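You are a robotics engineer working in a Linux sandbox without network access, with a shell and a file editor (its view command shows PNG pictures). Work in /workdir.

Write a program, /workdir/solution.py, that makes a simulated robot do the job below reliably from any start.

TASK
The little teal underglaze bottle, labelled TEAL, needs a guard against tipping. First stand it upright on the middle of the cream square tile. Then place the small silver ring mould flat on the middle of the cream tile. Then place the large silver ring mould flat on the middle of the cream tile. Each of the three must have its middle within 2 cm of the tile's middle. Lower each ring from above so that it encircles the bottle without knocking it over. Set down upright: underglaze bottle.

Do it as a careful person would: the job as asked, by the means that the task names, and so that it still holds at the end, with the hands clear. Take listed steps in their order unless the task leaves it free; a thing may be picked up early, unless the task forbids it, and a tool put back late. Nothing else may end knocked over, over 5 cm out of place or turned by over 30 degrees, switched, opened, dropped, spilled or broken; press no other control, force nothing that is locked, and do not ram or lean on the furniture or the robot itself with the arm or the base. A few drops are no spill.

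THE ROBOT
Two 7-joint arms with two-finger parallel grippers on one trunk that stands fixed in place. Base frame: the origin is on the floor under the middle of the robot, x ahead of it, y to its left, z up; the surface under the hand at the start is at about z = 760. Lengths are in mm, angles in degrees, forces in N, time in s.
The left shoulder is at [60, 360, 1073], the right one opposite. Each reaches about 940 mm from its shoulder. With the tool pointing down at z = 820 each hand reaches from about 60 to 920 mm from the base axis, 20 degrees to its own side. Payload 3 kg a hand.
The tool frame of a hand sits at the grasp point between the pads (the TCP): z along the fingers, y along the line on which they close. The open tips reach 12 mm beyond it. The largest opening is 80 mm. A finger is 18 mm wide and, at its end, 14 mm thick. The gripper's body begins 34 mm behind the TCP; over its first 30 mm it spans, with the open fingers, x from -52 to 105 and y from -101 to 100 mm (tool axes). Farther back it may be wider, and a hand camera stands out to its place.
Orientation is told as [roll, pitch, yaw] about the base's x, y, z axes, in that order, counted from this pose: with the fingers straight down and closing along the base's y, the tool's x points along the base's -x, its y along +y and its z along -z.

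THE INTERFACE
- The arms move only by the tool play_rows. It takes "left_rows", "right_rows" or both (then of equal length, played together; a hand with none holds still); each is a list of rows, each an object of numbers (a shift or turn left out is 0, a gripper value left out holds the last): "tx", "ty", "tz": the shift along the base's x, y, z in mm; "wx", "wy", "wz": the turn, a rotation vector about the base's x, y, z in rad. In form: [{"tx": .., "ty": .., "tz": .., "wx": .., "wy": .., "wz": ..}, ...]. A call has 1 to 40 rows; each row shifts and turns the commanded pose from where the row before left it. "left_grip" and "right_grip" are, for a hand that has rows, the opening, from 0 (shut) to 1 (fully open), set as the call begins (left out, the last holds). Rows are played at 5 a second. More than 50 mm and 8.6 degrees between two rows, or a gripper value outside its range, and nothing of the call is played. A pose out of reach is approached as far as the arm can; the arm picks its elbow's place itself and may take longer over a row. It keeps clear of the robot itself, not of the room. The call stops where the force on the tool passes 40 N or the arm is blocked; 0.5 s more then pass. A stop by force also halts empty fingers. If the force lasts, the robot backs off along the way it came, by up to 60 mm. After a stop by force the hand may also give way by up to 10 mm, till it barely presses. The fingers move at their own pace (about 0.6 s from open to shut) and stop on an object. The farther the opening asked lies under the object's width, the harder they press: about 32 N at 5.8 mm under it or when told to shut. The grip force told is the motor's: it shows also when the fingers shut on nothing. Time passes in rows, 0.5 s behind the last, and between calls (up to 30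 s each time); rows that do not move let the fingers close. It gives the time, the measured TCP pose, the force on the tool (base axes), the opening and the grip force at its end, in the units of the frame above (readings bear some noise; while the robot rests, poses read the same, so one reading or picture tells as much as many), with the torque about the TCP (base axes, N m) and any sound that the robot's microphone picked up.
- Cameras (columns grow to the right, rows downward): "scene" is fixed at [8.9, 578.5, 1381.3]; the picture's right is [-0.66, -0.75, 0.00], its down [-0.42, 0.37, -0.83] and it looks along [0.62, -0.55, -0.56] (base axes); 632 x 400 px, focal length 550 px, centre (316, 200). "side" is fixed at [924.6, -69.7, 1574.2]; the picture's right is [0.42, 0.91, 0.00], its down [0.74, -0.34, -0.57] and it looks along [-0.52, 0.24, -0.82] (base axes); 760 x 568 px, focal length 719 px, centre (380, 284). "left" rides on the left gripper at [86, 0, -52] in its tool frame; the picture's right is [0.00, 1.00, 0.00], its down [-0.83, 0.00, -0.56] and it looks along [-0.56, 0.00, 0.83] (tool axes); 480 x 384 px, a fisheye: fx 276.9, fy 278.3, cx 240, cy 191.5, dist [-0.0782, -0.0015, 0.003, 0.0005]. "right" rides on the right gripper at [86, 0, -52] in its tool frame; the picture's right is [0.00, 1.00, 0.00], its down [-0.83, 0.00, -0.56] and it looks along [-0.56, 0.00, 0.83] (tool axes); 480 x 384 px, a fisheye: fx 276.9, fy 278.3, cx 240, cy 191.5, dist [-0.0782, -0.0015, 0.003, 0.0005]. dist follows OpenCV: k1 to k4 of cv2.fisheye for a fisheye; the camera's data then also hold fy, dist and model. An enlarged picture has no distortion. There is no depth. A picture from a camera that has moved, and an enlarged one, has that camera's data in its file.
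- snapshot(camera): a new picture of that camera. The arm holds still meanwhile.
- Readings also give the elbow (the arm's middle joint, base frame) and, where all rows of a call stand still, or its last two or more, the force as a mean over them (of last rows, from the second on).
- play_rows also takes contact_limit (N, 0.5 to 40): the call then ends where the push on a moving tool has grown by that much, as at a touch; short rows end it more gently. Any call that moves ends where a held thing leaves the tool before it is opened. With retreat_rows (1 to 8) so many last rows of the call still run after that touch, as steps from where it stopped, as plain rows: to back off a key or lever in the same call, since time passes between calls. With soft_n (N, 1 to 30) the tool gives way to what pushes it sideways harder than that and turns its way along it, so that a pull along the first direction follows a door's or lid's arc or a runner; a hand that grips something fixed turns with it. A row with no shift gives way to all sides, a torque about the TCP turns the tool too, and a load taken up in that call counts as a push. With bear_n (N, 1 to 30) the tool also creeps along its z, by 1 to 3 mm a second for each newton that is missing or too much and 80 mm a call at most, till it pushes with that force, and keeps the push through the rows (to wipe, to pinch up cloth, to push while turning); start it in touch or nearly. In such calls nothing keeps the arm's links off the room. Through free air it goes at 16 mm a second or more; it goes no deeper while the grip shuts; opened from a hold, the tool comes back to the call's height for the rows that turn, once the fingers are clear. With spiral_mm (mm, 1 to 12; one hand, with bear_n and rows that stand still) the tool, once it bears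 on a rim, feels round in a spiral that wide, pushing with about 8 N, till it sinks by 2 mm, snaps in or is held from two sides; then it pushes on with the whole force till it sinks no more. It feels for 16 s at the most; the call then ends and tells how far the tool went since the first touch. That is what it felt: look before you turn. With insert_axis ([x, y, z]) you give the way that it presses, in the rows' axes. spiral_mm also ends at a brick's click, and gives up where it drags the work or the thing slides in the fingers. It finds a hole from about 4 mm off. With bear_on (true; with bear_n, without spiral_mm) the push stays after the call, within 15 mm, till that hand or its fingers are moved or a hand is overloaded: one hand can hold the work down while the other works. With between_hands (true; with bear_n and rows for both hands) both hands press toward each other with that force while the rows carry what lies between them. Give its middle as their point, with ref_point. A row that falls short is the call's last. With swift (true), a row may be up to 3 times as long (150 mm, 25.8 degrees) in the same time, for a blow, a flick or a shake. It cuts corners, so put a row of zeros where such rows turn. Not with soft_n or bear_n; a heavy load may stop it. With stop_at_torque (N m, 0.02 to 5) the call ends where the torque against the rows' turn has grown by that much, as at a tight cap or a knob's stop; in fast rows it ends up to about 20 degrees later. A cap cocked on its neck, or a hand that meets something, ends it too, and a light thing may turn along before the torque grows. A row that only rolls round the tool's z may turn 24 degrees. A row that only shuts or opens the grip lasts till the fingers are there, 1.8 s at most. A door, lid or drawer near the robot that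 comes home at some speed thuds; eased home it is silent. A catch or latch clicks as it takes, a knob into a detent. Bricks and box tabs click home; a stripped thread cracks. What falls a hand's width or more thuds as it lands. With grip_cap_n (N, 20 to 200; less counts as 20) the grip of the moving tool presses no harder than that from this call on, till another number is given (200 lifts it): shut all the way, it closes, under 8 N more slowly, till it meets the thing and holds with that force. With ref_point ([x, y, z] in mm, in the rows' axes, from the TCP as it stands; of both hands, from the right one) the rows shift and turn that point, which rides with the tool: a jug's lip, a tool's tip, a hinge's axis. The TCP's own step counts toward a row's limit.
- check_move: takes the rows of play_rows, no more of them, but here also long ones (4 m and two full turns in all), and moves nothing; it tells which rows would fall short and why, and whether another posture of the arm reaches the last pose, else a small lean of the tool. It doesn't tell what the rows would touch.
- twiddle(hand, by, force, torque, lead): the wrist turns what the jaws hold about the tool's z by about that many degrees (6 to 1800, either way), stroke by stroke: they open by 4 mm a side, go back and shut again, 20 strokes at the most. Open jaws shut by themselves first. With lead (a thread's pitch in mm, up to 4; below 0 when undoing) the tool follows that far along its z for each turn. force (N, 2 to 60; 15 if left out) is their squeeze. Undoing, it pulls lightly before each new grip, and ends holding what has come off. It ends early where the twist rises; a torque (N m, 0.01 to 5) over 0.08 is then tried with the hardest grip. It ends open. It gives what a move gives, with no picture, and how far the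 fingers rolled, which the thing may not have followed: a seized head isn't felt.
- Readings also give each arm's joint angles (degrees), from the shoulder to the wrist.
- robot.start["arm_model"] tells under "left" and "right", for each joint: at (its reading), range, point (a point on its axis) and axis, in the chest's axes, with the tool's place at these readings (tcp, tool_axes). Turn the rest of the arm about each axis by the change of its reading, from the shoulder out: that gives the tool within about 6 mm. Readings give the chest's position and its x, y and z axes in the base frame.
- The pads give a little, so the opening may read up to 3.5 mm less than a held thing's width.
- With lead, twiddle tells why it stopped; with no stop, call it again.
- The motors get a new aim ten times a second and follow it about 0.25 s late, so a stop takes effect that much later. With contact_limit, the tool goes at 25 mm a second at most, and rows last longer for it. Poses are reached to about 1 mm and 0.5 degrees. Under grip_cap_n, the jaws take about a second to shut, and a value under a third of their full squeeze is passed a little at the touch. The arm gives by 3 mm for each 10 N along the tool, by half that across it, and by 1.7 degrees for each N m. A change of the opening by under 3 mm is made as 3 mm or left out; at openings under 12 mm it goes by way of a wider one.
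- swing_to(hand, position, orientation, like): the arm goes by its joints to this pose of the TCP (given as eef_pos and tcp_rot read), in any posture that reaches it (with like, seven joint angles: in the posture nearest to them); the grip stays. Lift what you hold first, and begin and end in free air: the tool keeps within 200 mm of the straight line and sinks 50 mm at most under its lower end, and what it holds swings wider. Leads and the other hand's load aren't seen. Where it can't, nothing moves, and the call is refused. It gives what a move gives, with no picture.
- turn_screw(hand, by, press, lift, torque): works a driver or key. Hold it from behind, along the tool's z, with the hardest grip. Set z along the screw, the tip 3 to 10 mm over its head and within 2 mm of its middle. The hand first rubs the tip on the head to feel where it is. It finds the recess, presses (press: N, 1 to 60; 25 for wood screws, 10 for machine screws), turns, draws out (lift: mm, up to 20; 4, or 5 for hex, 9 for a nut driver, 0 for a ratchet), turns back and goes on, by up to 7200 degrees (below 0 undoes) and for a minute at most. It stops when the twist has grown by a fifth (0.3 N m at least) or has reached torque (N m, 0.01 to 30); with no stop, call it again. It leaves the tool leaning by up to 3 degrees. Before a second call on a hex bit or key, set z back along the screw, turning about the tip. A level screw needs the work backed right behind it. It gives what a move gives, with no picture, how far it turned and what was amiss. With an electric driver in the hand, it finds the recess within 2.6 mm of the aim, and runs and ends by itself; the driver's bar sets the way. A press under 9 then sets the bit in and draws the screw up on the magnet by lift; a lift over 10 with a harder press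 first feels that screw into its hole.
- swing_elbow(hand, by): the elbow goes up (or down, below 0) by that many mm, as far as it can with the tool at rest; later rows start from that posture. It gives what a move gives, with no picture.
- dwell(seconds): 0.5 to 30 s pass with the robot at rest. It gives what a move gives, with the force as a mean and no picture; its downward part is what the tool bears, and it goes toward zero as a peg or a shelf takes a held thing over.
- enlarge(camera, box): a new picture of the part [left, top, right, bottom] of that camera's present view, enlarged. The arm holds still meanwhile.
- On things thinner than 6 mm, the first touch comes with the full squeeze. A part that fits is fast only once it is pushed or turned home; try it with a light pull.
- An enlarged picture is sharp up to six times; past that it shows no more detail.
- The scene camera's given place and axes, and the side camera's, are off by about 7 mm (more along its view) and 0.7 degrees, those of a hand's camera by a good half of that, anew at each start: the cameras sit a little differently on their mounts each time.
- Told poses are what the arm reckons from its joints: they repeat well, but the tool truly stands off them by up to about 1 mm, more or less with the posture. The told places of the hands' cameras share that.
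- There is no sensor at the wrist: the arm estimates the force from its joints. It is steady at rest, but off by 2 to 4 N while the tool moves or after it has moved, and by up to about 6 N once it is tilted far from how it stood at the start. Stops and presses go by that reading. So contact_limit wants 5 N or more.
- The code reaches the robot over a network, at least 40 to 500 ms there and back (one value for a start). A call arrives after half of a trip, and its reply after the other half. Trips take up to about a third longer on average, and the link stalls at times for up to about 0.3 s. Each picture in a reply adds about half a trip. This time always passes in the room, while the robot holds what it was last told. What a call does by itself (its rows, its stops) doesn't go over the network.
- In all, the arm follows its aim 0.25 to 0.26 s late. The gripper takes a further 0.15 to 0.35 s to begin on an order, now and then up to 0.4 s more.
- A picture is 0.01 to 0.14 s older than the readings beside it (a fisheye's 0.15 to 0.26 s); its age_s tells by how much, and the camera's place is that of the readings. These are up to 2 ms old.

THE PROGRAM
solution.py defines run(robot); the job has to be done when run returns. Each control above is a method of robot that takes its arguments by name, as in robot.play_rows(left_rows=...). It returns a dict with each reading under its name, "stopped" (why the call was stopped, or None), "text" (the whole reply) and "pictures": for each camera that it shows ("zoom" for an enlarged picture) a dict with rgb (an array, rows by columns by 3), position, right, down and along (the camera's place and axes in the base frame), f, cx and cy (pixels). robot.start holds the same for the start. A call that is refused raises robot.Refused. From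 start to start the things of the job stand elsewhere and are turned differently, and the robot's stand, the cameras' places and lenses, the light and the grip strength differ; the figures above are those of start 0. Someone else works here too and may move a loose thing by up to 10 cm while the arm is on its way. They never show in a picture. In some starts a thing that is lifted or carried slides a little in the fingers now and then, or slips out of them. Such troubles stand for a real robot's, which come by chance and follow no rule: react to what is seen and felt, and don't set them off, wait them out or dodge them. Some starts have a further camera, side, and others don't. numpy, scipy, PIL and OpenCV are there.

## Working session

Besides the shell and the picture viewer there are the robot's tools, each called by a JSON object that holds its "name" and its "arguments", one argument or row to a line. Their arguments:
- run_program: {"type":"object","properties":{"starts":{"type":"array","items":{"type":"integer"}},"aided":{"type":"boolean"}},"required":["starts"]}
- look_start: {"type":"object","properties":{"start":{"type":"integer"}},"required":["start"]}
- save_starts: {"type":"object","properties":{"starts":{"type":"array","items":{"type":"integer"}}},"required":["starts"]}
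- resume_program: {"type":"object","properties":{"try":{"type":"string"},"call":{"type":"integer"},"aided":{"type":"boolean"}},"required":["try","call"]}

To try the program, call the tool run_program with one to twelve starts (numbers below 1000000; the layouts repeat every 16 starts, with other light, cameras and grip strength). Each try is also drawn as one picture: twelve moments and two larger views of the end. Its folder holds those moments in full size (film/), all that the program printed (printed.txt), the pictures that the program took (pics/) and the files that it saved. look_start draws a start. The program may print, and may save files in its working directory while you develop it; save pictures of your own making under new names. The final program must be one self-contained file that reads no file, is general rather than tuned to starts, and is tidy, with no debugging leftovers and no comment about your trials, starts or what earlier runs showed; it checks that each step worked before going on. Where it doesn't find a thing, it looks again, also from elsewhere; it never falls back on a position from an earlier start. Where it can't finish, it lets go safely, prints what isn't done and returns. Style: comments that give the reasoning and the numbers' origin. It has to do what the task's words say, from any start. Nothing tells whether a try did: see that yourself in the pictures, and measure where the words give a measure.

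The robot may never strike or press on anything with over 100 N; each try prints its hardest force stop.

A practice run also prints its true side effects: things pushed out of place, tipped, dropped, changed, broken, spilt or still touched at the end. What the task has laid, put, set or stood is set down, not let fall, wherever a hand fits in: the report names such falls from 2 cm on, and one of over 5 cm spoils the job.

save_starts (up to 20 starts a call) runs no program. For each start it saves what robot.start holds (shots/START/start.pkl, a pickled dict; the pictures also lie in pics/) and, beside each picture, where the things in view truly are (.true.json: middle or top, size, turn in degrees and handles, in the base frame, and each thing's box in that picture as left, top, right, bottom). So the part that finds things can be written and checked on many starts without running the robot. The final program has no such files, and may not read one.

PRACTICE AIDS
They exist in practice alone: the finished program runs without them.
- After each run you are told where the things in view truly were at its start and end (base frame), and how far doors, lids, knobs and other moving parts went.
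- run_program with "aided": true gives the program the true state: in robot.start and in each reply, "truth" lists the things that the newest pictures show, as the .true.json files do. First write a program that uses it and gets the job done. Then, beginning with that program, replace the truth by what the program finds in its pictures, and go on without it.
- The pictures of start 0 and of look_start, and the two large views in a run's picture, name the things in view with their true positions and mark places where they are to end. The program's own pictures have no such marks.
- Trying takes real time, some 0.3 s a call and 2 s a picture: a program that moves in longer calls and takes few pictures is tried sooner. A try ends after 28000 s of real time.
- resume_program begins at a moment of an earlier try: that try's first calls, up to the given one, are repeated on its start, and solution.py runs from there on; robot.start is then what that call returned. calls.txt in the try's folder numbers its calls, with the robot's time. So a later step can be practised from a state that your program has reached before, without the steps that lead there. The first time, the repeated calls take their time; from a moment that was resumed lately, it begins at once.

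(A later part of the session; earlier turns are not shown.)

```bash
cd /workdir && cat src/30_arm.py
```

```text
# -------------------------------------------------------------------- the arms

WORK_LEAN, SURVEY_LEAN = 55.0, 40.0
LEAN_RANGE = (50.0, 61.0)  # leaning less, the palm meets the cap; leaning more, the bench
# A fallen thing is taken with the hand leaning backward, as far as its camera clears
# the bench. A quarter turn from there stands the thing up.
BACK_LEAN = -25.0
ROLL_RANGE = (10.0, 270.0)  # twists of a hand that points down, well within the last joint's range
OPEN = 80.0
LEVEL_TOOL = np.diag([-1.0, 1.0, -1.0])  # the tool's axes at roll = pitch = yaw = 0
HIGH_Z = 1080.0  # the hand then passes over a wine bottle, 300 mm tall

# Places are given for the left arm; the right one mirrors them. At REST a hand
# is out of the other arm's way.
REST, SWING_PLACE = (520, 430), (520, 260)

# The leaning hand is twisted outward (+1) or inward (-1) from the line of its arm,
# for in that line the wrist would flip. Each way is a posture of its own, named
# here by rough joint angles.
POSTURES = {1: [20, -20, 0, 150, -60, 30, -100], -1: [20, -20, 0, 150, 90, 35, 60]}


class Setback(Exception):
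    """A step did not go as planned, and has to begin anew with a look."""


def tool_axes(heading, lean):
    """The tool's axes with the fingers leaning from straight down toward the heading."""
    ahead, (c, s, _) = flat(heading), flat(lean)
    return np.column_stack([c * ahead + s * UP, flat(heading - 90), s * ahead - c * UP])


def hand_points():
    """Points on the open hand and the wrist, in the tool's frame."""
    fingers = [(x, side * (OPEN / 2 + y), z) for x in (-9, 9) for side in (-1, 1)
               for y in (0, 8, 16) for z in (12, 0, -12, -24)]
    palm = [(x, y, z) for x, z in ((20, -34), (-20, -34), (-24, -55), (-28, -78), (-32, -105))
            for y in np.linspace(-102, 102, 16)]
    boxes = [(x, y, z) for x, z in ((-52, -46), (-52, -60), (-52, -73), (-52, -86),
                                    (50, -34), (80, -34), (105, -50)) for y in (-18, 0, 18)]
    wrist = [(*(50 * flat(angle)[:2]), z) for angle in range(90, 271, 30)
             for z in range(-105, -300, -25)]
    return np.array(fingers + palm + boxes + wrist, float)


HAND = hand_points()
# In the outward posture the forearm's end hangs beside the wrist. From the arm's
# model, at long reach and the working lean: ahead of the TCP, outward of it and above it.
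FOREARM = np.array([(ahead, out + offset, up) for offset in (-40, -20, 0, 20, 40)
                    for ahead, out, up in ((-170, 157, 70), (-205, 143, 20), (-240, 135, 20))])


class Arm:
    """One arm. Its pose is a place, a heading and a lean; the jaws always close level."""

    def __init__(self, robot, name):
        self.robot, self.name = robot, name
        self.side = 1 if name == "left" else -1
        self.shoulder = np.array([60.0, 360.0 * self.side])
        self.reply = robot.start
        self.posture = None
        self.load = None  # the thing in the jaws, in the tool's frame
        self.heading = 180.0 * self.side
        self.aim_here()
        self.mount = None
        self.lens = robot.start["pictures"][name]
        camera = View(self.lens)
        self.camera_place = (camera.position - self.position) @ self.axes
        self.camera_axes = camera.axes @ self.axes

    @property
    def position(self):
        return np.array(self.reply[self.name + "_eef_pos"], float)

    @property
    def axes(self):
        turn = Rotation.from_euler("xyz", self.reply[self.name + "_tcp_rot"], degrees=True)
        return turn.as_matrix() @ LEVEL_TOOL

    @property
    def width(self):
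        return self.reply[self.name + "_gripper_width"]

    @property
    def holding(self):
        """Whether the jaws stand at the load's width; the pads give by up to 3.5 mm."""
        if self.load is None:
            return False
        radius = RADIUS[self.load.kind]
        least = CAP_RADIUS if self.load.kind == BOTTLE else radius
        return 2 * least - 6 < self.width < 2 * radius + 2

    def hold(self, thing):
        """Note where this thing lies in the hand."""
        self.load = Thing(thing.kind, (thing.foot - self.position) @ self.axes,
                          self.axes.T @ thing.axes)

    def carried(self, place=None, axes=None):
        """The load in the base frame, with the tool as it stands or at another pose."""
        if place is None:
            place, axes = self.position, self.axes
        return Thing(self.load.kind, place + axes @ self.load.foot, axes @ self.load.axes)

    def body(self, place, heading, lean, posture):
        """Points on the hand, the wrist and the forearm's end at such a pose."""
        points = HAND
        if posture == 1:
            points = np.vstack([HAND, FOREARM * [1, self.side, 1] @ tool_axes(0, WORK_LEAN)])
        return place + points @ tool_axes(heading, lean).T

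    def heading_at(self, place, twist):
        """The heading that is twisted outward by so much from the arm's line to a place."""
        return bearing(place[:2] - self.shoulder) + self.side * twist

    def reaches(self, place, twist):
        # The arm's model gives 890 mm at a twist of 20 degrees, 850 at 60 and 770 at 90.
        return 380 < apart(place, self.shoulder) < 860 - 0.02 * (twist - 20) ** 2

    def follow(self, path, step, contact=None):
        """Go through the rows (x, y, z, heading, lean) of path, `step` mm a row at most.

        Returns False where a move with a contact limit was stopped.
        """
        path = np.vstack([[*self.aim, self.heading, self.lean], path])
        legs = np.diff(path, axis=0)
        marks = np.cumsum([0, *(np.maximum(np.linalg.norm(legs[:, :3], axis=1) / step,
                                           np.linalg.norm(legs[:, 3:], axis=1) / 6) + 1e-6)])
        if contact:
            parts = np.linspace(0, 1, int(marks[-1]) + 2)
        else:  # ease in and out, so that nothing is jerked
            parts = (1 - np.cos(np.linspace(0, np.pi, int(marks[-1] * np.pi / 2) + 2))) / 2
        poses = np.column_stack([np.interp(parts[1:] * marks[-1], marks, c) for c in path.T])
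        limit = {"contact_limit": contact} if contact else {}
        for first in range(0, len(poses), 40):
            rows = [self.row_to(pose) for pose in poses[first:first + 40]]
            self.reply = self.robot.play_rows(**{self.name + "_rows": rows}, **limit)
            stopped = self.reply["stopped"]
            if stopped or np.linalg.norm(self.position - self.aim) > 8:
                self.aim_here()
                if stopped and contact:
                    return False
                raise Setback(f"the {self.name} arm stopped: {stopped or 'out of reach'}")
        return True

    def row_to(self, pose):
        """The row that leads on to this pose. Rows count from the last aim, not the reading."""
        place, axes = pose[:3], tool_axes(*pose[3:])
        turn = Rotation.from_matrix(axes @ self.aim_axes.T).as_rotvec()
        shift = place - self.aim
        self.aim, self.aim_axes, (self.heading, self.lean) = place, axes, pose[3:]
        return dict(zip(("tx", "ty", "tz", "wx", "wy", "wz"), map(float, [*shift, *turn])))

    def aim_here(self):
        """After a stop, the aim is where the tool came to rest."""
        self.aim, self.aim_axes = self.position, self.axes
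        self.heading += (bearing(self.aim_axes[:, 1]) + 90 - self.heading + 180) % 360 - 180
        self.lean = bearing((-self.aim_axes[2, 2], self.aim_axes[2, 0]))

    def shift(self, by, step=15.0, contact=None):
        return self.follow([[*self.aim + by, self.heading, self.lean]], step, contact)

    def high_pose(self, place, posture=1, lean=SURVEY_LEAN):
        place = np.array([place[0], place[1] * self.side, HIGH_Z])
        return np.array([*place, self.heading_at(place, 35 * posture), lean])

    def go_high(self, place, lean=SURVEY_LEAN):
        self.follow([self.high_pose(place, self.posture, lean)], 40)

    def take_posture(self, posture):
        """Swing into the other posture, high up and near the robot."""
        if posture == self.posture:
            return
        if self.posture is None:  # as the job begins, the other hand may be near
            self.shift(max(HIGH_Z - self.aim[2], 0) * UP, 40)
            pose = self.high_pose(REST)
        else:
            self.go_high(SWING_PLACE, WORK_LEAN)
            pose = self.high_pose(SWING_PLACE, posture, WORK_LEAN)
        turn = Rotation.from_matrix(tool_axes(*pose[3:]) @ LEVEL_TOOL)
        self.reply = self.robot.swing_to(hand=self.name, position=pose[:3].tolist(),
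                                         orientation=turn.as_euler("xyz", degrees=True).tolist(),
                                         like=POSTURES[posture])
        self.row_to(pose)
        self.posture = posture
        if np.linalg.norm(self.position - self.aim) > 8:
            self.aim_here()
            self.posture = None
            raise Setback(f"the {self.name} arm stopped in its swing")

    def rest(self):
        self.take_posture(1)
        self.go_high(REST)
        # The arm picks its elbow's place itself, and may have drifted out of the posture.
        if np.abs(np.subtract(self.reply[self.name + "_joint angles"], POSTURES[1])).max() > 35:
            self.posture = None
            self.take_posture(1)

    def grip(self, opening):
        self.reply = self.robot.play_rows(**{self.name + "_rows": [{}],
                                             self.name + "_grip": min(opening / OPEN, 1.0)})

    def let_go(self):
        """Open in small steps: a pad that leaves fast drags a light thing along."""
        width = self.width
        for wider in (4, 8, 16):
            if 10 < width < OPEN - wider - 2:
                self.grip(width + wider)
        self.grip(OPEN)
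        self.load = None

    def look(self, point=None, radius=None):
        """A new view from the hand camera: all of it, or the ball round a point enlarged."""
        if point is None:
            return View(self.robot.snapshot(camera=self.name)["pictures"][self.name], self.mount)
        right, down, along = self.camera_axes @ self.axes.T
        camera = View(dict(self.lens, right=right, down=down, along=along,
                           position=self.position + self.axes @ self.camera_place), self.mount)
        half = camera.focal[0] * radius / np.linalg.norm(point - camera.position)
        middle = np.clip(camera.project(point), 0, camera.size)
        box = np.clip([middle - half, middle + half], 0, camera.size).ravel().tolist()
        return View(self.robot.enlarge(camera=self.name, box=box)["pictures"]["zoom"], self.mount)

    def measure_camera(self):
        """The camera sits some mm off its told place: find that from where it sees the pads.

        The pads stay put in the picture while the hand moves, so the brightest of
        a few pictures shows them against bare bench.
        """
        lights = []
        for place in ((700, 120), (730, 230), (690, 320), (750, 380), (760, 150), (600, 250)):
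            self.go_high(place, WORK_LEAN)
            view = self.look(self.position, 68)
            light = view.picture["rgb"].max(2).astype(np.float32)
            lights.append(cv2.GaussianBlur(light, (0, 0), 1))
            if len(lights) >= 3:
                self.mount = camera_mount(view, np.max(lights, 0),
                                          self.position + self.axes @ PAD_MIDDLE)
                if self.mount is not None:
                    return
```

```bash
cd /workdir && sed -n 1,400p src/40_job.py
```

```text
# --------------------------------------------------------------------- the job

ORDER = (BOTTLE, SMALL, LARGE)
KINDS = (TILE, BOTTLE, LARGE, SMALL)  # each helps to find the next: it bears, hides or mimics it

# The hand's lowest corner hangs 17 mm under the TCP, so a grip 27 mm up clears the bench
# by 10 mm. The bottle is gripped above its middle, and so hangs upright by itself.
GRIP_HEIGHT = {BOTTLE: 45.0, SMALL: 27.0, LARGE: 27.0}
SHORT_OF_AXIS = 5.0  # still well on the pads, and the palm stays 7 mm off the cap
MOST_SLIDE = {BOTTLE: 25.0, SMALL: 15.0, LARGE: 15.0}  # beyond this, only the pads' corners hold
LOOK_Z = 920.0  # the hand then clears the bottle on the tile by over 50 mm

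# From where each hand surveys the bench. One place lies across the middle, so that
# either camera can stand in for the other.
STATIONS = ((510, 120), (560, -130), (710, 270))
LOW_STATIONS = ((530, 60), (680, 60), (680, 280), (530, 280))
SEARCH_LOW, SEARCH_HIGH = np.array([420.0, -640.0]), np.array([960.0, 640.0])

# In a close view, the edges match by 0.6 to 0.9 at a thing's true place (the bottle's from
# 0.45 on) and mostly by under 0.4 elsewhere. Wide views need the colour too, so theirs is a score.
CONFIRMED = {BOTTLE: 0.38, SMALL: 0.52, LARGE: 0.52, TILE: 0.42}
PLAUSIBLE = {BOTTLE: 0.4, SMALL: 0.6, LARGE: 0.6, TILE: 0.6}

TOLERANCE = 16.0  # the task's 20 mm, less the error of measuring
CENTRED = 8.0  # a bottle this near the middle leaves the large ring wholly on the tile
CRAMPED = 12.0  # the cost of a plan in which the hand may touch something
MOST_ROUNDS = 20


@dataclass
class Plan:
    """A way to move a thing. Its cost is endless where no arm reaches."""

    kind: str
    cost: float = np.inf
    arm: Arm = None
    posture: int = 1
    pick_heading: float = 0.0
    put_heading: float = 0.0
    spot: Thing = None  # where it is set aside, if it doesn't go to the tile


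def grip_place(thing, heading):
    """Where the TCP goes: a fallen thing is taken from above, a standing one from the side."""
    toward_hand = UP if thing.fallen else -flat(heading)
    return thing.at(GRIP_HEIGHT[thing.kind]) + SHORT_OF_AXIS * toward_hand


class Job:
    def __init__(self, robot):
        self.robot = robot
        self.arms = [Arm(robot, "left"), Arm(robot, "right")]
        self.things = {}
        self.bench = self.first_bench = None
        self.measured = set()  # things whose pose comes from a close view
        self.set_down = set()  # things set on the tile; one that merely fell there doesn't count
        self.tries = dict.fromkeys(ORDER, 0)
        self.doubted = []  # things that the survey found, but a close look did not

    # Looking

    def survey(self, offset):
        """Look over the bench with both hands, from their stations moved by this offset."""
        views = []
        for arm in self.arms:
            for station in (*np.add(STATIONS, offset), REST):
                arm.go_high(station)
                views.append(arm.look())
        self.bench = Bench(views)
        for kind in KINDS:
            self.find(views, kind)
        missing = [kind for kind in KINDS if kind not in self.things]
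        if missing:  # from nearer, things show larger and less dark floor sways the exposure
            views = [view for arm in self.arms for view in self.look_low(arm, offset)]
            for kind in missing:
                self.find(views, kind)
        for thing in self.things.values():
            self.bench.forget(thing)
        self.first_bench = self.first_bench or self.bench

    def look_low(self, arm, offset):
        views = []
        for station in np.add(LOW_STATIONS, offset):
            *place, heading, lean = arm.high_pose(station)
            self.travel(arm, [*place[:2], LOOK_Z], heading, self.room(), lean, step=35)
            views.append(arm.look())
        self.clear(arm)
        return views

    def find(self, views, kind, low=SEARCH_LOW, high=SEARCH_HIGH):
        """Note where a thing is in these wide views, or forget it if they don't show it."""
        known = self.things.pop(kind, None)
        tile, bottle = self.things.get(TILE), self.things.get(BOTTLE)

        def unmoved(thing):  # wide views err by up to 6 mm
            return known is not None and apart(known.foot, thing.foot) < 8

        def belief(thing):
            if unmoved(thing):
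                return thing.score + 0.15
            large = self.things.get(LARGE)
            if kind == SMALL and large and apart(large.foot, thing.foot) < RADIUS[LARGE]:
                return thing.score - 0.15  # half of a large rim looks like a small one
            return thing.score

        def doubts(thing):
            return sum((other.kind, other.fallen) == (kind, thing.fallen)
                       and apart(other.foot, thing.foot) < 15 for other in self.doubted)

        guessed = guesses(views, kind, low, high, tile) + ([known] if known else [])
        found = locate(views, guessed, bottle)
        still_there = any(unmoved(thing) and thing.score > PLAUSIBLE[kind] for thing in found)
        if kind != TILE and self.first_bench and not still_there:  # it may have fallen over
            patches = self.bench.patches_since(self.first_bench, self.things.values())
            if kind == BOTTLE and tile:  # on the tile it makes no patch of its own
                patches.append(CELLS[footprint(tile, 20)])
            found += locate(views, fallen_guesses(views, kind, patches, tile), bottle)
        best = max((thing for thing in found if belief(thing) > PLAUSIBLE[kind]),
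                   key=lambda thing: belief(thing) - 0.2 * doubts(thing), default=None)
        if best is None:
            self.measured.discard(kind)
        elif kind in self.measured and unmoved(best):
            self.things[kind] = known  # what was measured close up is worth more
        else:
            self.measured.discard(kind)
            self.things[kind] = best

    def confirm(self, view, kind, slack=4, **hidden):
        """Measure a thing anew in a close view; False if it isn't where it was thought to be."""
        thing = self.things[kind]
        if kind != BOTTLE:
            hidden.setdefault("bottle", self.things.get(BOTTLE))
        thing = fit_closely(view, thing, slack, **hidden)
        if kind in (SMALL, LARGE) and thing.edge < 0.6:  # it may lean on something
            leaning = fit(view, thing, (2, 2, 3), (6, 6, 0), **hidden)
            if leaning.edge > thing.edge + 0.15 and TABLE_Z - 3 < leaning.lowest < TILE_Z + 3:
                thing = leaning
        if thing.edge < CONFIRMED[kind]:
            self.measured.discard(kind)
            return False
        self.things[kind] = thing
        self.measured.add(kind)
        return True

    def check_load(self, arm):
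        """See how the load lies in the hand now, since it may have slid. Returns the view."""
        kind = arm.load.kind
        if not arm.holding:
            raise Setback(f"the {kind} is not in the hand")
        view = arm.look(arm.position, 55)
        expected = arm.carried()
        best = fit(view, expected, (2, 2, 3))
        if kind != BOTTLE:  # both rims of a ring are in sight, which tells how it leans
            leaning = fit(view, best, (1, 1, 2), (4, 4, 0))
            best = leaning if leaning.edge > best.edge + 0.05 else best
        # Only the bottle's cap shows from here, which hardly tells a tilt: try plain slides first.
        hinge = arm.axes[:, 1]
        for tilt in (0, 15, -15, 30, -30):
            if best.edge > 0.6:
                break
            turn = Rotation.from_rotvec(tilt * hinge, degrees=True).as_matrix()
            for slide in range(0, 50, 8):
                start = expected.moved(-slide * UP, turn, arm.position)
                other = fit(view, start, (3, 3, 4), (4 * abs(hinge) if tilt else (0, 0, 0)))
                if other.edge > best.edge + (0.05 if tilt else 0):
                    best = other
        if best.edge < 0.4:
            raise Setback(f"I can't see how the {kind} lies in the hand")
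        arm.hold(best)
        return view

    # Deciding

    def in_place(self, kind):
        if kind not in self.measured & self.set_down or TILE not in self.things:
            return False
        thing = self.things[kind]
        # Until a ring is round it, the bottle is easily set down a second time.
        strict = kind == BOTTLE and self.tries[BOTTLE] < 3 and not self.tries[SMALL]
        return (thing.tilt < 5 and abs(thing.foot[2] - TILE_Z) < 5
                and apart(thing.foot, self.things[TILE].foot) < (CENTRED if strict else TOLERANCE))

    def open_steps(self):
        return [kind for kind in ORDER if not self.in_place(kind)]

    @staticmethod
    def guides(kind):
        """What a thing is centred on: the tile, or whatever it has to pass over."""
        return ORDER[:ORDER.index(kind)] or (TILE,)

    def goal(self, kind):
        place = np.mean([self.things[guide].foot for guide in self.guides(kind)], 0)
        return standing(kind, place, TILE_Z)

    def next_move(self, kind):
        """The plan for the move that comes next toward placing this thing."""
        for needed in (TILE, kind):
            if needed not in self.things:
                raise Setback(f"I can't find the {needed}")
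        thing, goal = self.things[kind], self.goal(kind)
        for other in ORDER[:ORDER.index(kind):-1]:  # a later ring may be in the way
            ring = self.things.get(other)
            if ring and (apart(ring.foot, thing.foot) < RADIUS[other]
                         or apart(ring.foot, goal.foot) < RADIUS[other] + RADIUS[kind] + 15):
                return self.plan_aside(ring, goal)
        plan = self.plan(thing, goal)
        if plan.cost > CRAMPED:  # one arm may bring it nearer, and the other take it on
            relay = self.plan_aside(thing, goal)
            plan = relay if relay.cost < plan.cost - 5 else plan
        return plan

    def room(self, *without):
        return Room(self.bench, [t for kind, t in self.things.items() if kind not in without])

    def nested(self, thing):
        """The thing's kind, and whatever stands inside it."""
        return [thing.kind, *(kind for kind in ORDER if kind in self.things
                              and apart(self.things[kind].foot, thing.foot) < RADIUS[thing.kind])]

    @staticmethod
    def best_heading(arm, posture, thing, room):
        """The cost and heading of the roomiest way for this hand to hold a thing there."""
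        options = [(np.inf, 0.0)]
        for twist in range(25, 91, 5):
            if arm.reaches(thing.foot, twist):
                heading = arm.heading_at(thing.foot, posture * twist)
                points = arm.body(grip_place(thing, heading), heading, WORK_LEAN, posture)
                # All else equal: an easy wrist, and a hand that comes from the bench's front.
                ease = abs(twist - 40) / 30 + max(abs(heading) - 45, 0) / 20
                options.append((room.crowding(points) + ease, heading))
        return min(options)

    def fallen_heading(self, arm, thing):
        """The cost and heading of this hand's best way to take a fallen thing along its axis."""
        room, options = self.room(thing.kind), []
        for flip in (0,) if thing.kind == BOTTLE else (0, 180):  # a ring's ends are alike
            yaw = bearing(thing.axes[:, 2]) + flip
            wanted = (arm.side * (yaw - arm.heading_at(thing.middle, 0)) + 40) % 360 - 40
            twist = np.clip(wanted, *ROLL_RANGE)
            heading = arm.heading_at(thing.middle, twist)
            place = grip_place(lying(thing.kind, thing.middle, thing.lowest, heading), heading)
            # The wrist leans out toward the heading by 110 mm; the arm's model lets it reach 800.
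            stretch = max(apart(p, arm.shoulder) for p in (place, place + 110 * flat(heading)))
            cost = (room.crowding(arm.body(place, heading, BACK_LEAN, 1))
                    + abs(twist - 150) / 50 + abs(twist - wanted) / 5)
            cost += max(stretch - 700, 0) / 20 if stretch < 800 else np.inf
            options.append((cost, heading))
        return min(options)

    def plan(self, thing, goal):
        """The roomiest way for one arm to take a thing to a goal."""
        ends = [(end, self.room(*self.nested(end))) for end in (thing, goal)]
        plans = []
        for arm in self.arms:
            for posture in POSTURES:
                pick, put = (self.best_heading(arm, posture, *end) for end in ends)
                stretch = max(apart(end.foot, arm.shoulder) for end, _ in ends)
                cost = pick[0] + put[0] + (posture != 1) + max(stretch - 750, 0) / 50
                plans.append(Plan(thing.kind, cost, arm, posture, pick[1], put[1]))
        return min(plans, key=lambda plan: plan.cost)

    def free_spots(self, kind, near, arms):
        """Bare places in reach of these arms, the roomy ones near a point first."""
        taken = self.bench.clutter + heights(t for k, t in self.things.items() if k != kind) > 0
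        space = np.minimum(CELL * ndimage.distance_transform_edt(~taken), self.bench.from_edge)
        cells, space = CELLS[::4, ::4].reshape(-1, 3), space[::4, ::4].ravel()
        cost = np.linalg.norm(cells - near, axis=1) + 4 * np.maximum(RADIUS[kind] + 80 - space, 0)
        return [standing(kind, cells[i], TABLE_Z) for i in np.argsort(cost)
                if space[i] > RADIUS[kind] + 15 and all(arm.reaches(cells[i], 60) for arm in arms)]

    def plan_aside(self, thing, goal):
        """A plan to set a thing down near its goal, where both arms reach it."""
        plans = [Plan(thing.kind)]
        for rank, spot in enumerate(self.free_spots(thing.kind, goal.foot, self.arms)[:30]):
            there, onward = self.plan(thing, spot), self.plan(spot, goal)
            plans.append(replace(there, cost=there.cost + onward.cost + rank / 10, spot=spot))
        return min(plans, key=lambda plan: plan.cost)

    # Moving

    def travel(self, arm, place, heading, room, lean=WORK_LEAN, step=15.0):
        """Go to a place, but higher wherever the hand or its load needs that.

        A load must not be able to fall far. So it is kept low all the way, on a
        path that bows round other things and away from the bench's edge.
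        """
        length = apart(arm.aim, place)
        count = int(length / 12 + (abs(heading - arm.heading) + abs(lean - arm.lean)) / 4) + 2
        sideways = np.outer(np.sin(np.linspace(0, np.pi, count)),
                            flat(bearing(np.subtract(place, arm.aim)) + 90))

        def bowed(bow):
            path = np.linspace([*arm.aim, arm.heading, arm.lean], [*place, heading, lean], count)
            path[:, :3] += bow * sideways
            safe = [pose[2] + room.lift(self.moving_points(arm, pose)) for pose in path]
            if arm.load is not None:
                path[1:-1, 2] = TABLE_Z
            path[:, 2] = np.maximum(path[:, 2], ndimage.maximum_filter1d(safe, 3))
            near_edge = np.maximum(90 - read(self.bench.from_edge, path), 0)
            stretch = max(apart(pose, arm.shoulder) for pose in path)
            return np.mean(path[:, 2] + near_edge) + abs(bow) / 20 + max(stretch - 780, 0), path

        widest = 0 if arm.load is None else length / 3
        bows = [bow for bow in range(-90, 91, 30) if abs(bow) <= widest]
        arm.follow(min(map(bowed, bows), key=lambda option: option[0])[1], step)

    @staticmethod
    def moving_points(arm, pose):
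        points = arm.body(pose[:3], *pose[3:], arm.posture)
        if arm.load is None:
            return points
        load = arm.carried(pose[:3], tool_axes(*pose[3:]))
        return np.vstack([points, load.foot, load.rims])

    def look_closely(self, arm, kinds, heading):
        """Measure things that stand in one place. Returns whether all of them were there.

        From just behind and above, their sides show too. Should that view fail,
        one from nearer has other shadows and reflections.
        """
        thing = self.things[kinds[-1]]
        for behind in (60, 20):
            place = thing.foot - behind * flat(heading)
            self.travel(arm, [*place[:2], LOOK_Z], heading, self.room(), step=35)
            view = arm.look(thing.middle, 90)
            kinds = [kind for kind in kinds if not self.confirm(view, kind, slack=5)]
            if not kinds:
                return True
        return False

    def seek(self, arm, kind, heading):
        """Make sure of a thing that the survey found."""
        rough = self.things[kind]
        if not self.look_closely(arm, [kind], heading):
            self.doubted.append(rough)
            raise Setback(f"the {kind} is not where I saw it")

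    def pick(self, arm, kind, heading):
        # It may be moved while the hand comes, so look once more at the last moment.
        room = self.room(*self.nested(self.things[kind]))
        hover = grip_place(self.things[kind], heading) + 45 * UP
        self.travel(arm, hover - 20 * flat(heading), heading, room)
        if not self.confirm(arm.look(self.things[kind].at(HEIGHT[kind]), 70), kind):
            raise Setback(f"the {kind} is no longer where I saw it")
        self.travel(arm, grip_place(self.things[kind], heading) + 45 * UP, heading, room)
        self.take(arm, kind)

    def take(self, arm, kind):
        """Go down round the thing under the hand, grip it and lift it clear."""
        self.set_down.discard(kind)
        if not arm.shift(grip_place(self.things[kind], arm.heading) - arm.aim, step=6, contact=8):
            raise Setback(f"the hand met something on its way down to the {kind}")
        arm.grip(0)
        thing = self.things.pop(kind)
        self.measured.discard(kind)
        arm.hold(thing)
        gripped = arm.load
        if not arm.holding:
            raise Setback(f"the jaws missed the {kind}")
        # Lift until it is seen to be clear: it may stay behind and slide in the fingers.
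        for _ in range(4):
            lift = self.room().lift(arm.carried().rims)
            if lift < 4:
                break
            arm.shift(lift * UP, step=10)
            self.check_load(arm)
            if np.linalg.norm(arm.load.middle - gripped.middle) > MOST_SLIDE[kind]:
                self.lower(arm, thing.lowest)
                self.release(arm)
                raise Setback(f"the {kind} slid too far in the fingers")

    def carry(self, arm, goal, heading):
        """Bring the load over the goal, as upright as the hand can lean and as low as is safe."""
        axis = arm.load.axes[:, 2]
        lean = float(np.clip(bearing((-axis[2], axis[0])), *LEAN_RANGE))
        place = goal.middle - arm.carried(np.zeros(3), tool_axes(heading, lean)).middle
        room = self.room()
        place[2] += room.lift(self.moving_points(arm, np.array([*place, heading, lean])))
        self.travel(arm, place, heading, room, lean)

    def aim_at_goal(self, arm, heading):
        """Carry the load over its goal, and centre it on what the camera sees past it."""
        kind = arm.load.kind
        for attempt in range(4):
            self.carry(arm, self.goal(kind), heading)
            view = self.check_load(arm)
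            hidden = dict(bottle=arm.carried(), lowest=FINGER_SLOPE) if kind == BOTTLE else {}
            seen = all([self.confirm(view, guide, **hidden) for guide in self.guides(kind)])
            # Hand and bottle may hide most of the tile; a look from a step back then has to do.
            if not seen and (kind != BOTTLE or attempt == 0):
                self.find_goal_again(arm, kind)
            elif arm.carried().tilt < 6 and self.room().lift(arm.carried().rims) < 12:
                arm.shift((self.goal(kind).middle - arm.carried().middle) * [1, 1, 0], step=5)
                return
        raise Setback(f"I can't line the {kind} up with its place")

    def find_goal_again(self, arm, kind):
        """Step back and look for what may have been moved by up to 100 mm."""
```

```bash
cd /workdir && sed -n 400,900p src/40_job.py
```

```text
        """Step back and look for what may have been moved by up to 100 mm."""
        around = self.things[TILE].foot[:2]
        self.travel(arm, arm.aim - 130 * flat(arm.heading), arm.heading, self.room(), arm.lean)
        views = [arm.look()]
        earlier = ORDER[:ORDER.index(kind)]
        last_seen = dict(self.things)
        for other in (TILE, *earlier):
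            self.find(views, other, around - 130, around + 130)
        ready = TILE in self.things and all(self.in_place(other) for other in earlier)
        self.things = {**last_seen, **self.things}
        if not ready:
            raise Setback(f"the place for the {kind} has changed")

    @staticmethod
    def lower(arm, level):
        """Lower the load until it stands. Returns how far above this level that seems to be."""
        def gap():
            return arm.carried().lowest - level

        # The force reading drifts by up to 4 N, so an early stop has to come twice to count.
        # A stop takes effect 6 mm late: aim just past the level, and then on in short steps.
        for _ in range(6):
            before = gap()
            touched = not arm.shift(-(max(before, 0) + 3) * UP, step=5, contact=6)
            touched |= arm.position[2] - arm.aim[2] > 1.3  # held up by more than a pose's error
            if not arm.holding:
                raise Setback(f"the {arm.load.kind} left the hand")
            if touched and (gap() < 3 or gap() > before - 3) or gap() < -7:
                break
        return gap()

    def put(self, arm, heading):
        """Set the load down at its goal; let go only once it is felt to stand on the tile."""
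        kind = arm.load.kind
        for _ in range(3):
            self.aim_at_goal(arm, heading)
            # A load that slid stands early. One that is caught on another stands 32 mm up or more.
            if self.lower(arm, TILE_Z) < 15:
                break
        else:
            raise Setback(f"the {kind} does not go down to the tile")
        self.release(arm)
        self.set_down.add(kind)
        self.tries[kind] += 1
        self.look_closely(arm, (TILE, *ORDER[:ORDER.index(kind) + 1]), heading)

    def put_aside(self, arm, spot, heading):
        self.carry(arm, spot, heading)
        self.lower(arm, TABLE_Z)
        self.release(arm)

    def release(self, arm):
        """Let go, and draw the fingers back and up from the thing."""
        if arm.holding:
            foot = arm.carried().foot
            self.things[arm.load.kind] = standing(arm.load.kind, foot,
                                                  support(self.things.get(TILE), foot))
        arm.let_go()
        arm.shift(45 * UP - 15 * flat(arm.heading), step=10)

    def move(self, plan):
        arm, kind = plan.arm, plan.kind
        if np.isinf(plan.cost):
            raise Setback(f"I can't reach the {kind} and its place")
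        arm.take_posture(plan.posture)
        self.seek(arm, kind, plan.pick_heading)
        if plan.spot is not None:
            self.pick(arm, kind, plan.pick_heading)
            self.put_aside(arm, plan.spot, plan.put_heading)
        elif not self.in_place(kind):  # it may have lacked only this close look
            self.pick(arm, kind, plan.pick_heading)
            self.put(arm, plan.put_heading)

    def roll_wrist(self, arm, heading):
        """Turn the hand to any heading, which it can only do while it points straight down."""
        for stage in (arm.heading, heading):
            self.travel(arm, arm.aim, stage, self.room(), lean=0.0)

    def stand_up(self, kind):
        """Take a fallen thing along its axis, turn it upright and set it down near by."""
        thing = self.things[kind]
        arm = min(self.arms, key=lambda arm: self.fallen_heading(arm, thing)[0])
        if np.isinf(self.fallen_heading(arm, thing)[0]):
            raise Setback(f"I can't reach the fallen {kind}")
        self.seek(arm, kind, arm.heading_at(thing.foot, 40))
        thing = self.things[kind]
        heading = self.fallen_heading(arm, thing)[1]
        # The closing jaws bring it in line with themselves.
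        thing = self.things[kind] = lying(kind, thing.middle, thing.lowest, heading)
        self.roll_wrist(arm, heading)
        self.travel(arm, grip_place(thing, heading) + 70 * UP, heading, self.room(), BACK_LEAN)
        self.take(arm, kind)
        self.clear(arm)  # back at its working lean, the hand holds the thing upright

    def advance(self):
        """Make the next move toward the first open step."""
        fallen = [kind for kind in ORDER if kind in self.things and self.things[kind].fallen]
        if fallen:
            self.stand_up(fallen[0])
        else:
            self.move(self.next_move(self.open_steps()[0]))

    def clear(self, arm):
        """Get the hand empty and back to rest, whatever state a step left it in."""
        if arm.posture and arm.lean < 5:  # it was sent for a fallen thing
            if not arm.holding:
                self.release(arm)
            self.roll_wrist(arm, arm.heading_at(arm.aim, 40))
            self.travel(arm, arm.aim, arm.heading, self.room())
        if arm.holding:
            room = self.room()
            spots = self.free_spots(arm.load.kind, arm.carried().foot, [arm])[:20]
            options = [(*self.best_heading(arm, arm.posture, spot, room), spot) for spot in spots]
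            if options:
                _, heading, spot = min(options, key=lambda option: round(option[0] / 3))
                self.put_aside(arm, spot, heading)
            else:
                self.lower(arm, TABLE_Z)
        if arm.width < OPEN - 3:
            self.release(arm)
        arm.load = None
        if arm.aim[2] < LOOK_Z:
            arm.shift((LOOK_Z - arm.aim[2]) * UP, step=20)
        arm.rest()


def run(robot):
    job = Job(robot)
    setbacks = 0
    for _ in range(MOST_ROUNDS):
        try:
            for arm in job.arms:
                job.clear(arm)
            for arm in job.arms:
                if arm.mount is None:
                    arm.measure_camera()
                    arm.rest()
            # After each setback in a row, look from somewhat different places.
            job.survey(40 * flat(110 * setbacks)[:2] * (setbacks > 0))
            if not job.open_steps():
                print("Done: the bottle stands on the tile inside both rings.")
                return
            job.advance()
            setbacks = 0
        except (Setback, robot.Refused) as setback:
            print(f"Looking again: {setback}.")
            setbacks += 1
            if setbacks > 6:
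                break
    for arm in 2 * job.arms:  # a second go, should the first be stopped
        with suppress(Setback, robot.Refused):
            job.clear(arm)
    print("Not done: " + ", ".join(job.open_steps()) + ".")
```

```bash
cd /workdir && cat dev.py && cat summ.py && ls runs | tail -30
```

```text
# ---- development harness (not part of the final program)
import pickle, sys, traceback
LOG=[]; TRUE={}; _f=open('full.txt','w')
_N={'underglaze bottle':BOTTLE,'bisque tile':TILE,'small ring mould':SMALL,'large ring mould':LARGE}
_K={BOTTLE:'b',TILE:'t',SMALL:'s',LARGE:'l'}
_print=print
def say(*a): _f.write(' '.join(map(str,a))+'\n'); _f.flush()
def print(*a): say('PRINT',*a); _print(*a)
def _i(v): return str(np.round(np.asarray(v,float)).astype(int).tolist()).replace(' ','')
def _t(t):
    if t is None: return 'None'
    s=f'{_K[t.kind]}{_i(t.foot)}'+(f't{t.tilt:.0f}' if t.tilt>1 else '')
    if t.kind in TRUE:
        T=TRUE[t.kind]; s+=(f'y{bearing(t.axes[:,2]):.0f}' if t.fallen else '')+f"d{_i(t.at(38 if t.kind==BOTTLE else HEIGHT[t.kind]/2)-T['centre'])}"+(f"T{T['tilt']}" if T['tilt']%180 else '')
    return s+f' {t.edge:.2f}/{t.colour:.1f}'
class _R:
    def __init__(s,r): s.r=r; s.start=r.start; s.Refused=r.Refused; s.note(r.start)
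    def note(s,rep):
        s.clock=rep.get('clock',getattr(s,'clock',0) if 'clock' in s.__dict__ else 0)
        for t in rep.get('truth',[]):
            if t['name'] in _N and 'centre' in t:
                k=_N[t['name']]; o=TRUE.get(k)
                if o and not k in HELD and np.linalg.norm(np.subtract(o['centre'],t['centre']))>6: say(f'  !! {k} moved',o['centre'],t['centre'],t['tilt'])
                TRUE[k]=t
    def __getattr__(s,n):
        def f(**kw):
            rep=getattr(s.r,n)(**kw); s.note(rep); CALLS[0]+=1
            if rep.get('stopped'): say('   stop:',rep['stopped'][11:].replace('the force on the tool changed by as much as was asked','touch')[:70])
            for k in rep:
                if 'sound' in k or 'heard' in k: say('   ',k,rep[k])
            return rep
        return f
HELD=set(); CALLS=[0]
def _wrap(cls,name,after=None,before=None):
    f=getattr(cls,name)
    def g(self,*a,**k):
        if before: before(self,*a,**k)
        r=f(self,*a,**k)
        if after: after(r,self,*a,**k)
        return r
    setattr(cls,name,g)
def _look(v,arm,*a):
    tag=sys._getframe(2).f_code.co_name
    LOG.append(dict(tag=tag,hand=arm.name,pic=v.picture,mount=v.mount if hasattr(v,'mount') else arm.mount,truth=dict(TRUE),call=CALLS[0],load=arm.load and (arm.load.kind,arm.load.foot,arm.load.axes),read={k:x for k,x in arm.reply.items() if k not in('pictures','truth','text')}))
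_wrap(Arm,'look',_look)
_wrap(Arm,'hold',lambda r,a,t:(HELD.add(t.kind),say(f'   #{len(LOG)-1} hold',_t(t),'in',_i(a.load.foot@tool_axes(0,55).T),'w',a.width,'F',_i(a.reply[a.name+'_ft_force']))))
_wrap(Arm,'let_go',lambda r,a:HELD.clear())
_wrap(Arm,'measure_camera',lambda r,a:say('mount',a.name,a.mount and a.mount[0].round(1)))
_wrap(Job,'survey',lambda r,j,o:say(f'{j.robot.clock:.0f}s c{CALLS[0]} #{len(LOG)-1} survey',' | '.join(_t(t) for t in j.things.values()),'open',[_K[k] for k in j.open_steps()]))
_wrap(Job,'confirm',lambda r,j,v,k,**kw:say(f'   #{len(LOG)-1} {sys._getframe(2).f_code.co_name}',_t(j.things[k]) if r else 'NOT '+k))
_wrap(Job,'move',None,lambda j,p:say('move',p.kind,p.arm and p.arm.name,p.posture,round(p.pick_heading),round(p.put_heading),'cost',round(p.cost,1),p.spot and _t(p.spot)))
_lo=Job.lower
def _lower(arm,level):
    g=_lo(arm,level); say(f'   lowered gap {g:.1f}',_t(arm.carried())); return g
Job.lower=staticmethod(_lower)
def _fo(a,path,step,contact=None):
    if a.load is not None and len(path)>8 and apart(path[0],path[-1])>1:
        p=np.array(path); z=p[:,2]-TABLE_Z-GRIP_HEIGHT[a.load.kind]; d=unit(p[-1,:2]-p[0,:2]); bow=(p[:,:2]-p[0,:2])@[-d[1],d[0]]
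        say('   carry',_i(z[::max(1,len(z)//12)]),'max',round(z.max()),'bow',round(bow[len(bow)//2]))
_wrap(Arm,'follow',None,_fo)
_f0=Arm.follow
def _f1(a,*x,**k):
    try: return _f0(a,*x,**k)
    except Setback as e:
        if 'reach' in str(e): say('   REACH',_i(x[0][-1]),a.reply['text'][:700].replace('\n',' | '))
        raise
Arm.follow=_f1
_J=lambda a:_i(a.reply[a.name+'_joint angles'])+_i(a.reply[a.name+'_elbow'])
MOST_ROUNDS=12
_run=run
def run(robot):
    try: _run(_R(robot))
    except BaseException: say(traceback.format_exc()); raise
    finally: pickle.dump(LOG,open('log.pkl','wb'))
INJECT=0
if INJECT==2:
    _put=Job.put; _DONE=[]
    def _inject(j,arm,heading):
        rng=np.random.default_rng(int(j.robot.start['left_eef_pos'][0]*10+j.robot.start['pictures']['left']['rgb'].sum()))
        want=ORDER[rng.choice(3,p=[.3,.35,.35])]
        if _DONE or arm.load.kind!=want: return _put(j,arm,heading)
        _DONE.append(1); off=rng.uniform(10,40)*flat(rng.uniform(0,360))
        spot=standing(want,j.goal(want).foot+off,TILE_Z)
        j.carry(arm,spot,heading)
        if want==BOTTLE:
            arm.shift(40*UP)
            j.roll_wrist(arm,arm.heading_at(spot.foot,rng.uniform(60,250)))
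            j.travel(arm,arm.aim,arm.heading,j.room(),-25.); j.lower(arm,TILE_Z); arm.let_go(); arm.shift(70*UP)
        else:
            arm.grip(OPEN); arm.grip(0); arm.shift(5*UP)
        say('INJECTED',want,round(arm.heading),_i(off)); raise Setback('injected')
    Job.put=_inject
if INJECT==1:
    _put=Job.put; _DONE=[]
    def _inject(j,arm,heading):
        rng=np.random.default_rng(int(j.robot.start['left_eef_pos'][0]*10+j.robot.start['pictures']['left']['rgb'].sum()))
        want=ORDER[rng.choice(3,p=[.7,.2,.1])]
        if _DONE or arm.load.kind!=want or arm.posture!=1: return _put(j,arm,heading)
        _DONE.append(1)
        spot=j.free_spots(want,np.array([660.,rng.uniform(0,250)*arm.side,760]),[arm])[0]
        j.carry(arm,spot,arm.heading_at(spot.foot,40)); arm.shift(40*UP)
        j.roll_wrist(arm,arm.heading_at(spot.foot,rng.uniform(10,270)))
        j.travel(arm,arm.aim,arm.heading,j.room(),-25.)
        arm.shift(-(arm.carried().lowest-761)*UP,step=6); arm.let_go(); arm.shift(70*UP)
        say('INJECTED',want,round(arm.heading),_J(arm)); raise Setback('injected')
    Job.put=_inject
_wrap(Job,'stand_up',None,lambda j,k:say('stand_up',k,[np.round(j.fallen_heading(a,j.things[k]),1).tolist() for a in j.arms]))
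import sys,glob,re,os
for d in sorted(glob.glob(f'runs/{sys.argv[1]}*'),key=lambda d:int(d.split('start')[1])):
    f=d+'/full.txt'
    if not os.path.exists(f): print(d,'no log'); continue
    L=open(f).read().splitlines(); out=[]
    for l in L:
        bad=any(k in l for k in('Looking','!!','NOT','Not done','Error','sound'))
        if l.startswith('mount') and 'None' in l: bad=True
        if 'stop:' in l and 'touch' not in l: bad=True
        m=re.search(r'in \[(-?\d+),(-?\d+),(-?\d+)\]',l)
        if m:
            x,y,z=map(int,m.groups())
            if abs(x-5)>4 or abs(y)>3 or min(abs(z+27),abs(z+45))>4: bad=True
        if l.startswith('move'):
            if float(re.search(r'cost (\S+)',l).group(1))>8 or not l.endswith('None'): bad=True
        elif 'survey' in l:
            if l.count('|')<3: bad=True
            for e in re.findall(r'd\[(-?\d+),(-?\d+),(-?\d+)\]',l):
                if max(abs(int(v)) for v in e)>6: bad=True
        else:
            for e in re.findall(r'd\[(-?\d+),(-?\d+),(-?\d+)\]',l):
                if max(abs(int(v)) for v in e)>4: bad=True
        m=re.search(r'gap (\S+)',l)
        if m and not -2.5<float(m.group(1))<3: bad=True
        if bad: out.append(l[:190])
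    print('==',d,sum(l.startswith('move') for l in L),'moves',L[-1][:16]); print('\n'.join(out[:int(sys.argv[2]) if len(sys.argv)>2 else 14]))
019_start69
019_start70
019_start71
019_start73
019_start75
020_start72
020_start74
020_start76
020_start77
020_start78
020_start79
020_start80
020_start81
021_start100
021_start101
021_start102
021_start103
021_start104
021_start105
021_start106
021_start107
021_start108
021_start109
021_start110
021_start111
022_start112
022_start113
022_start114
022_start115
023_start112
```

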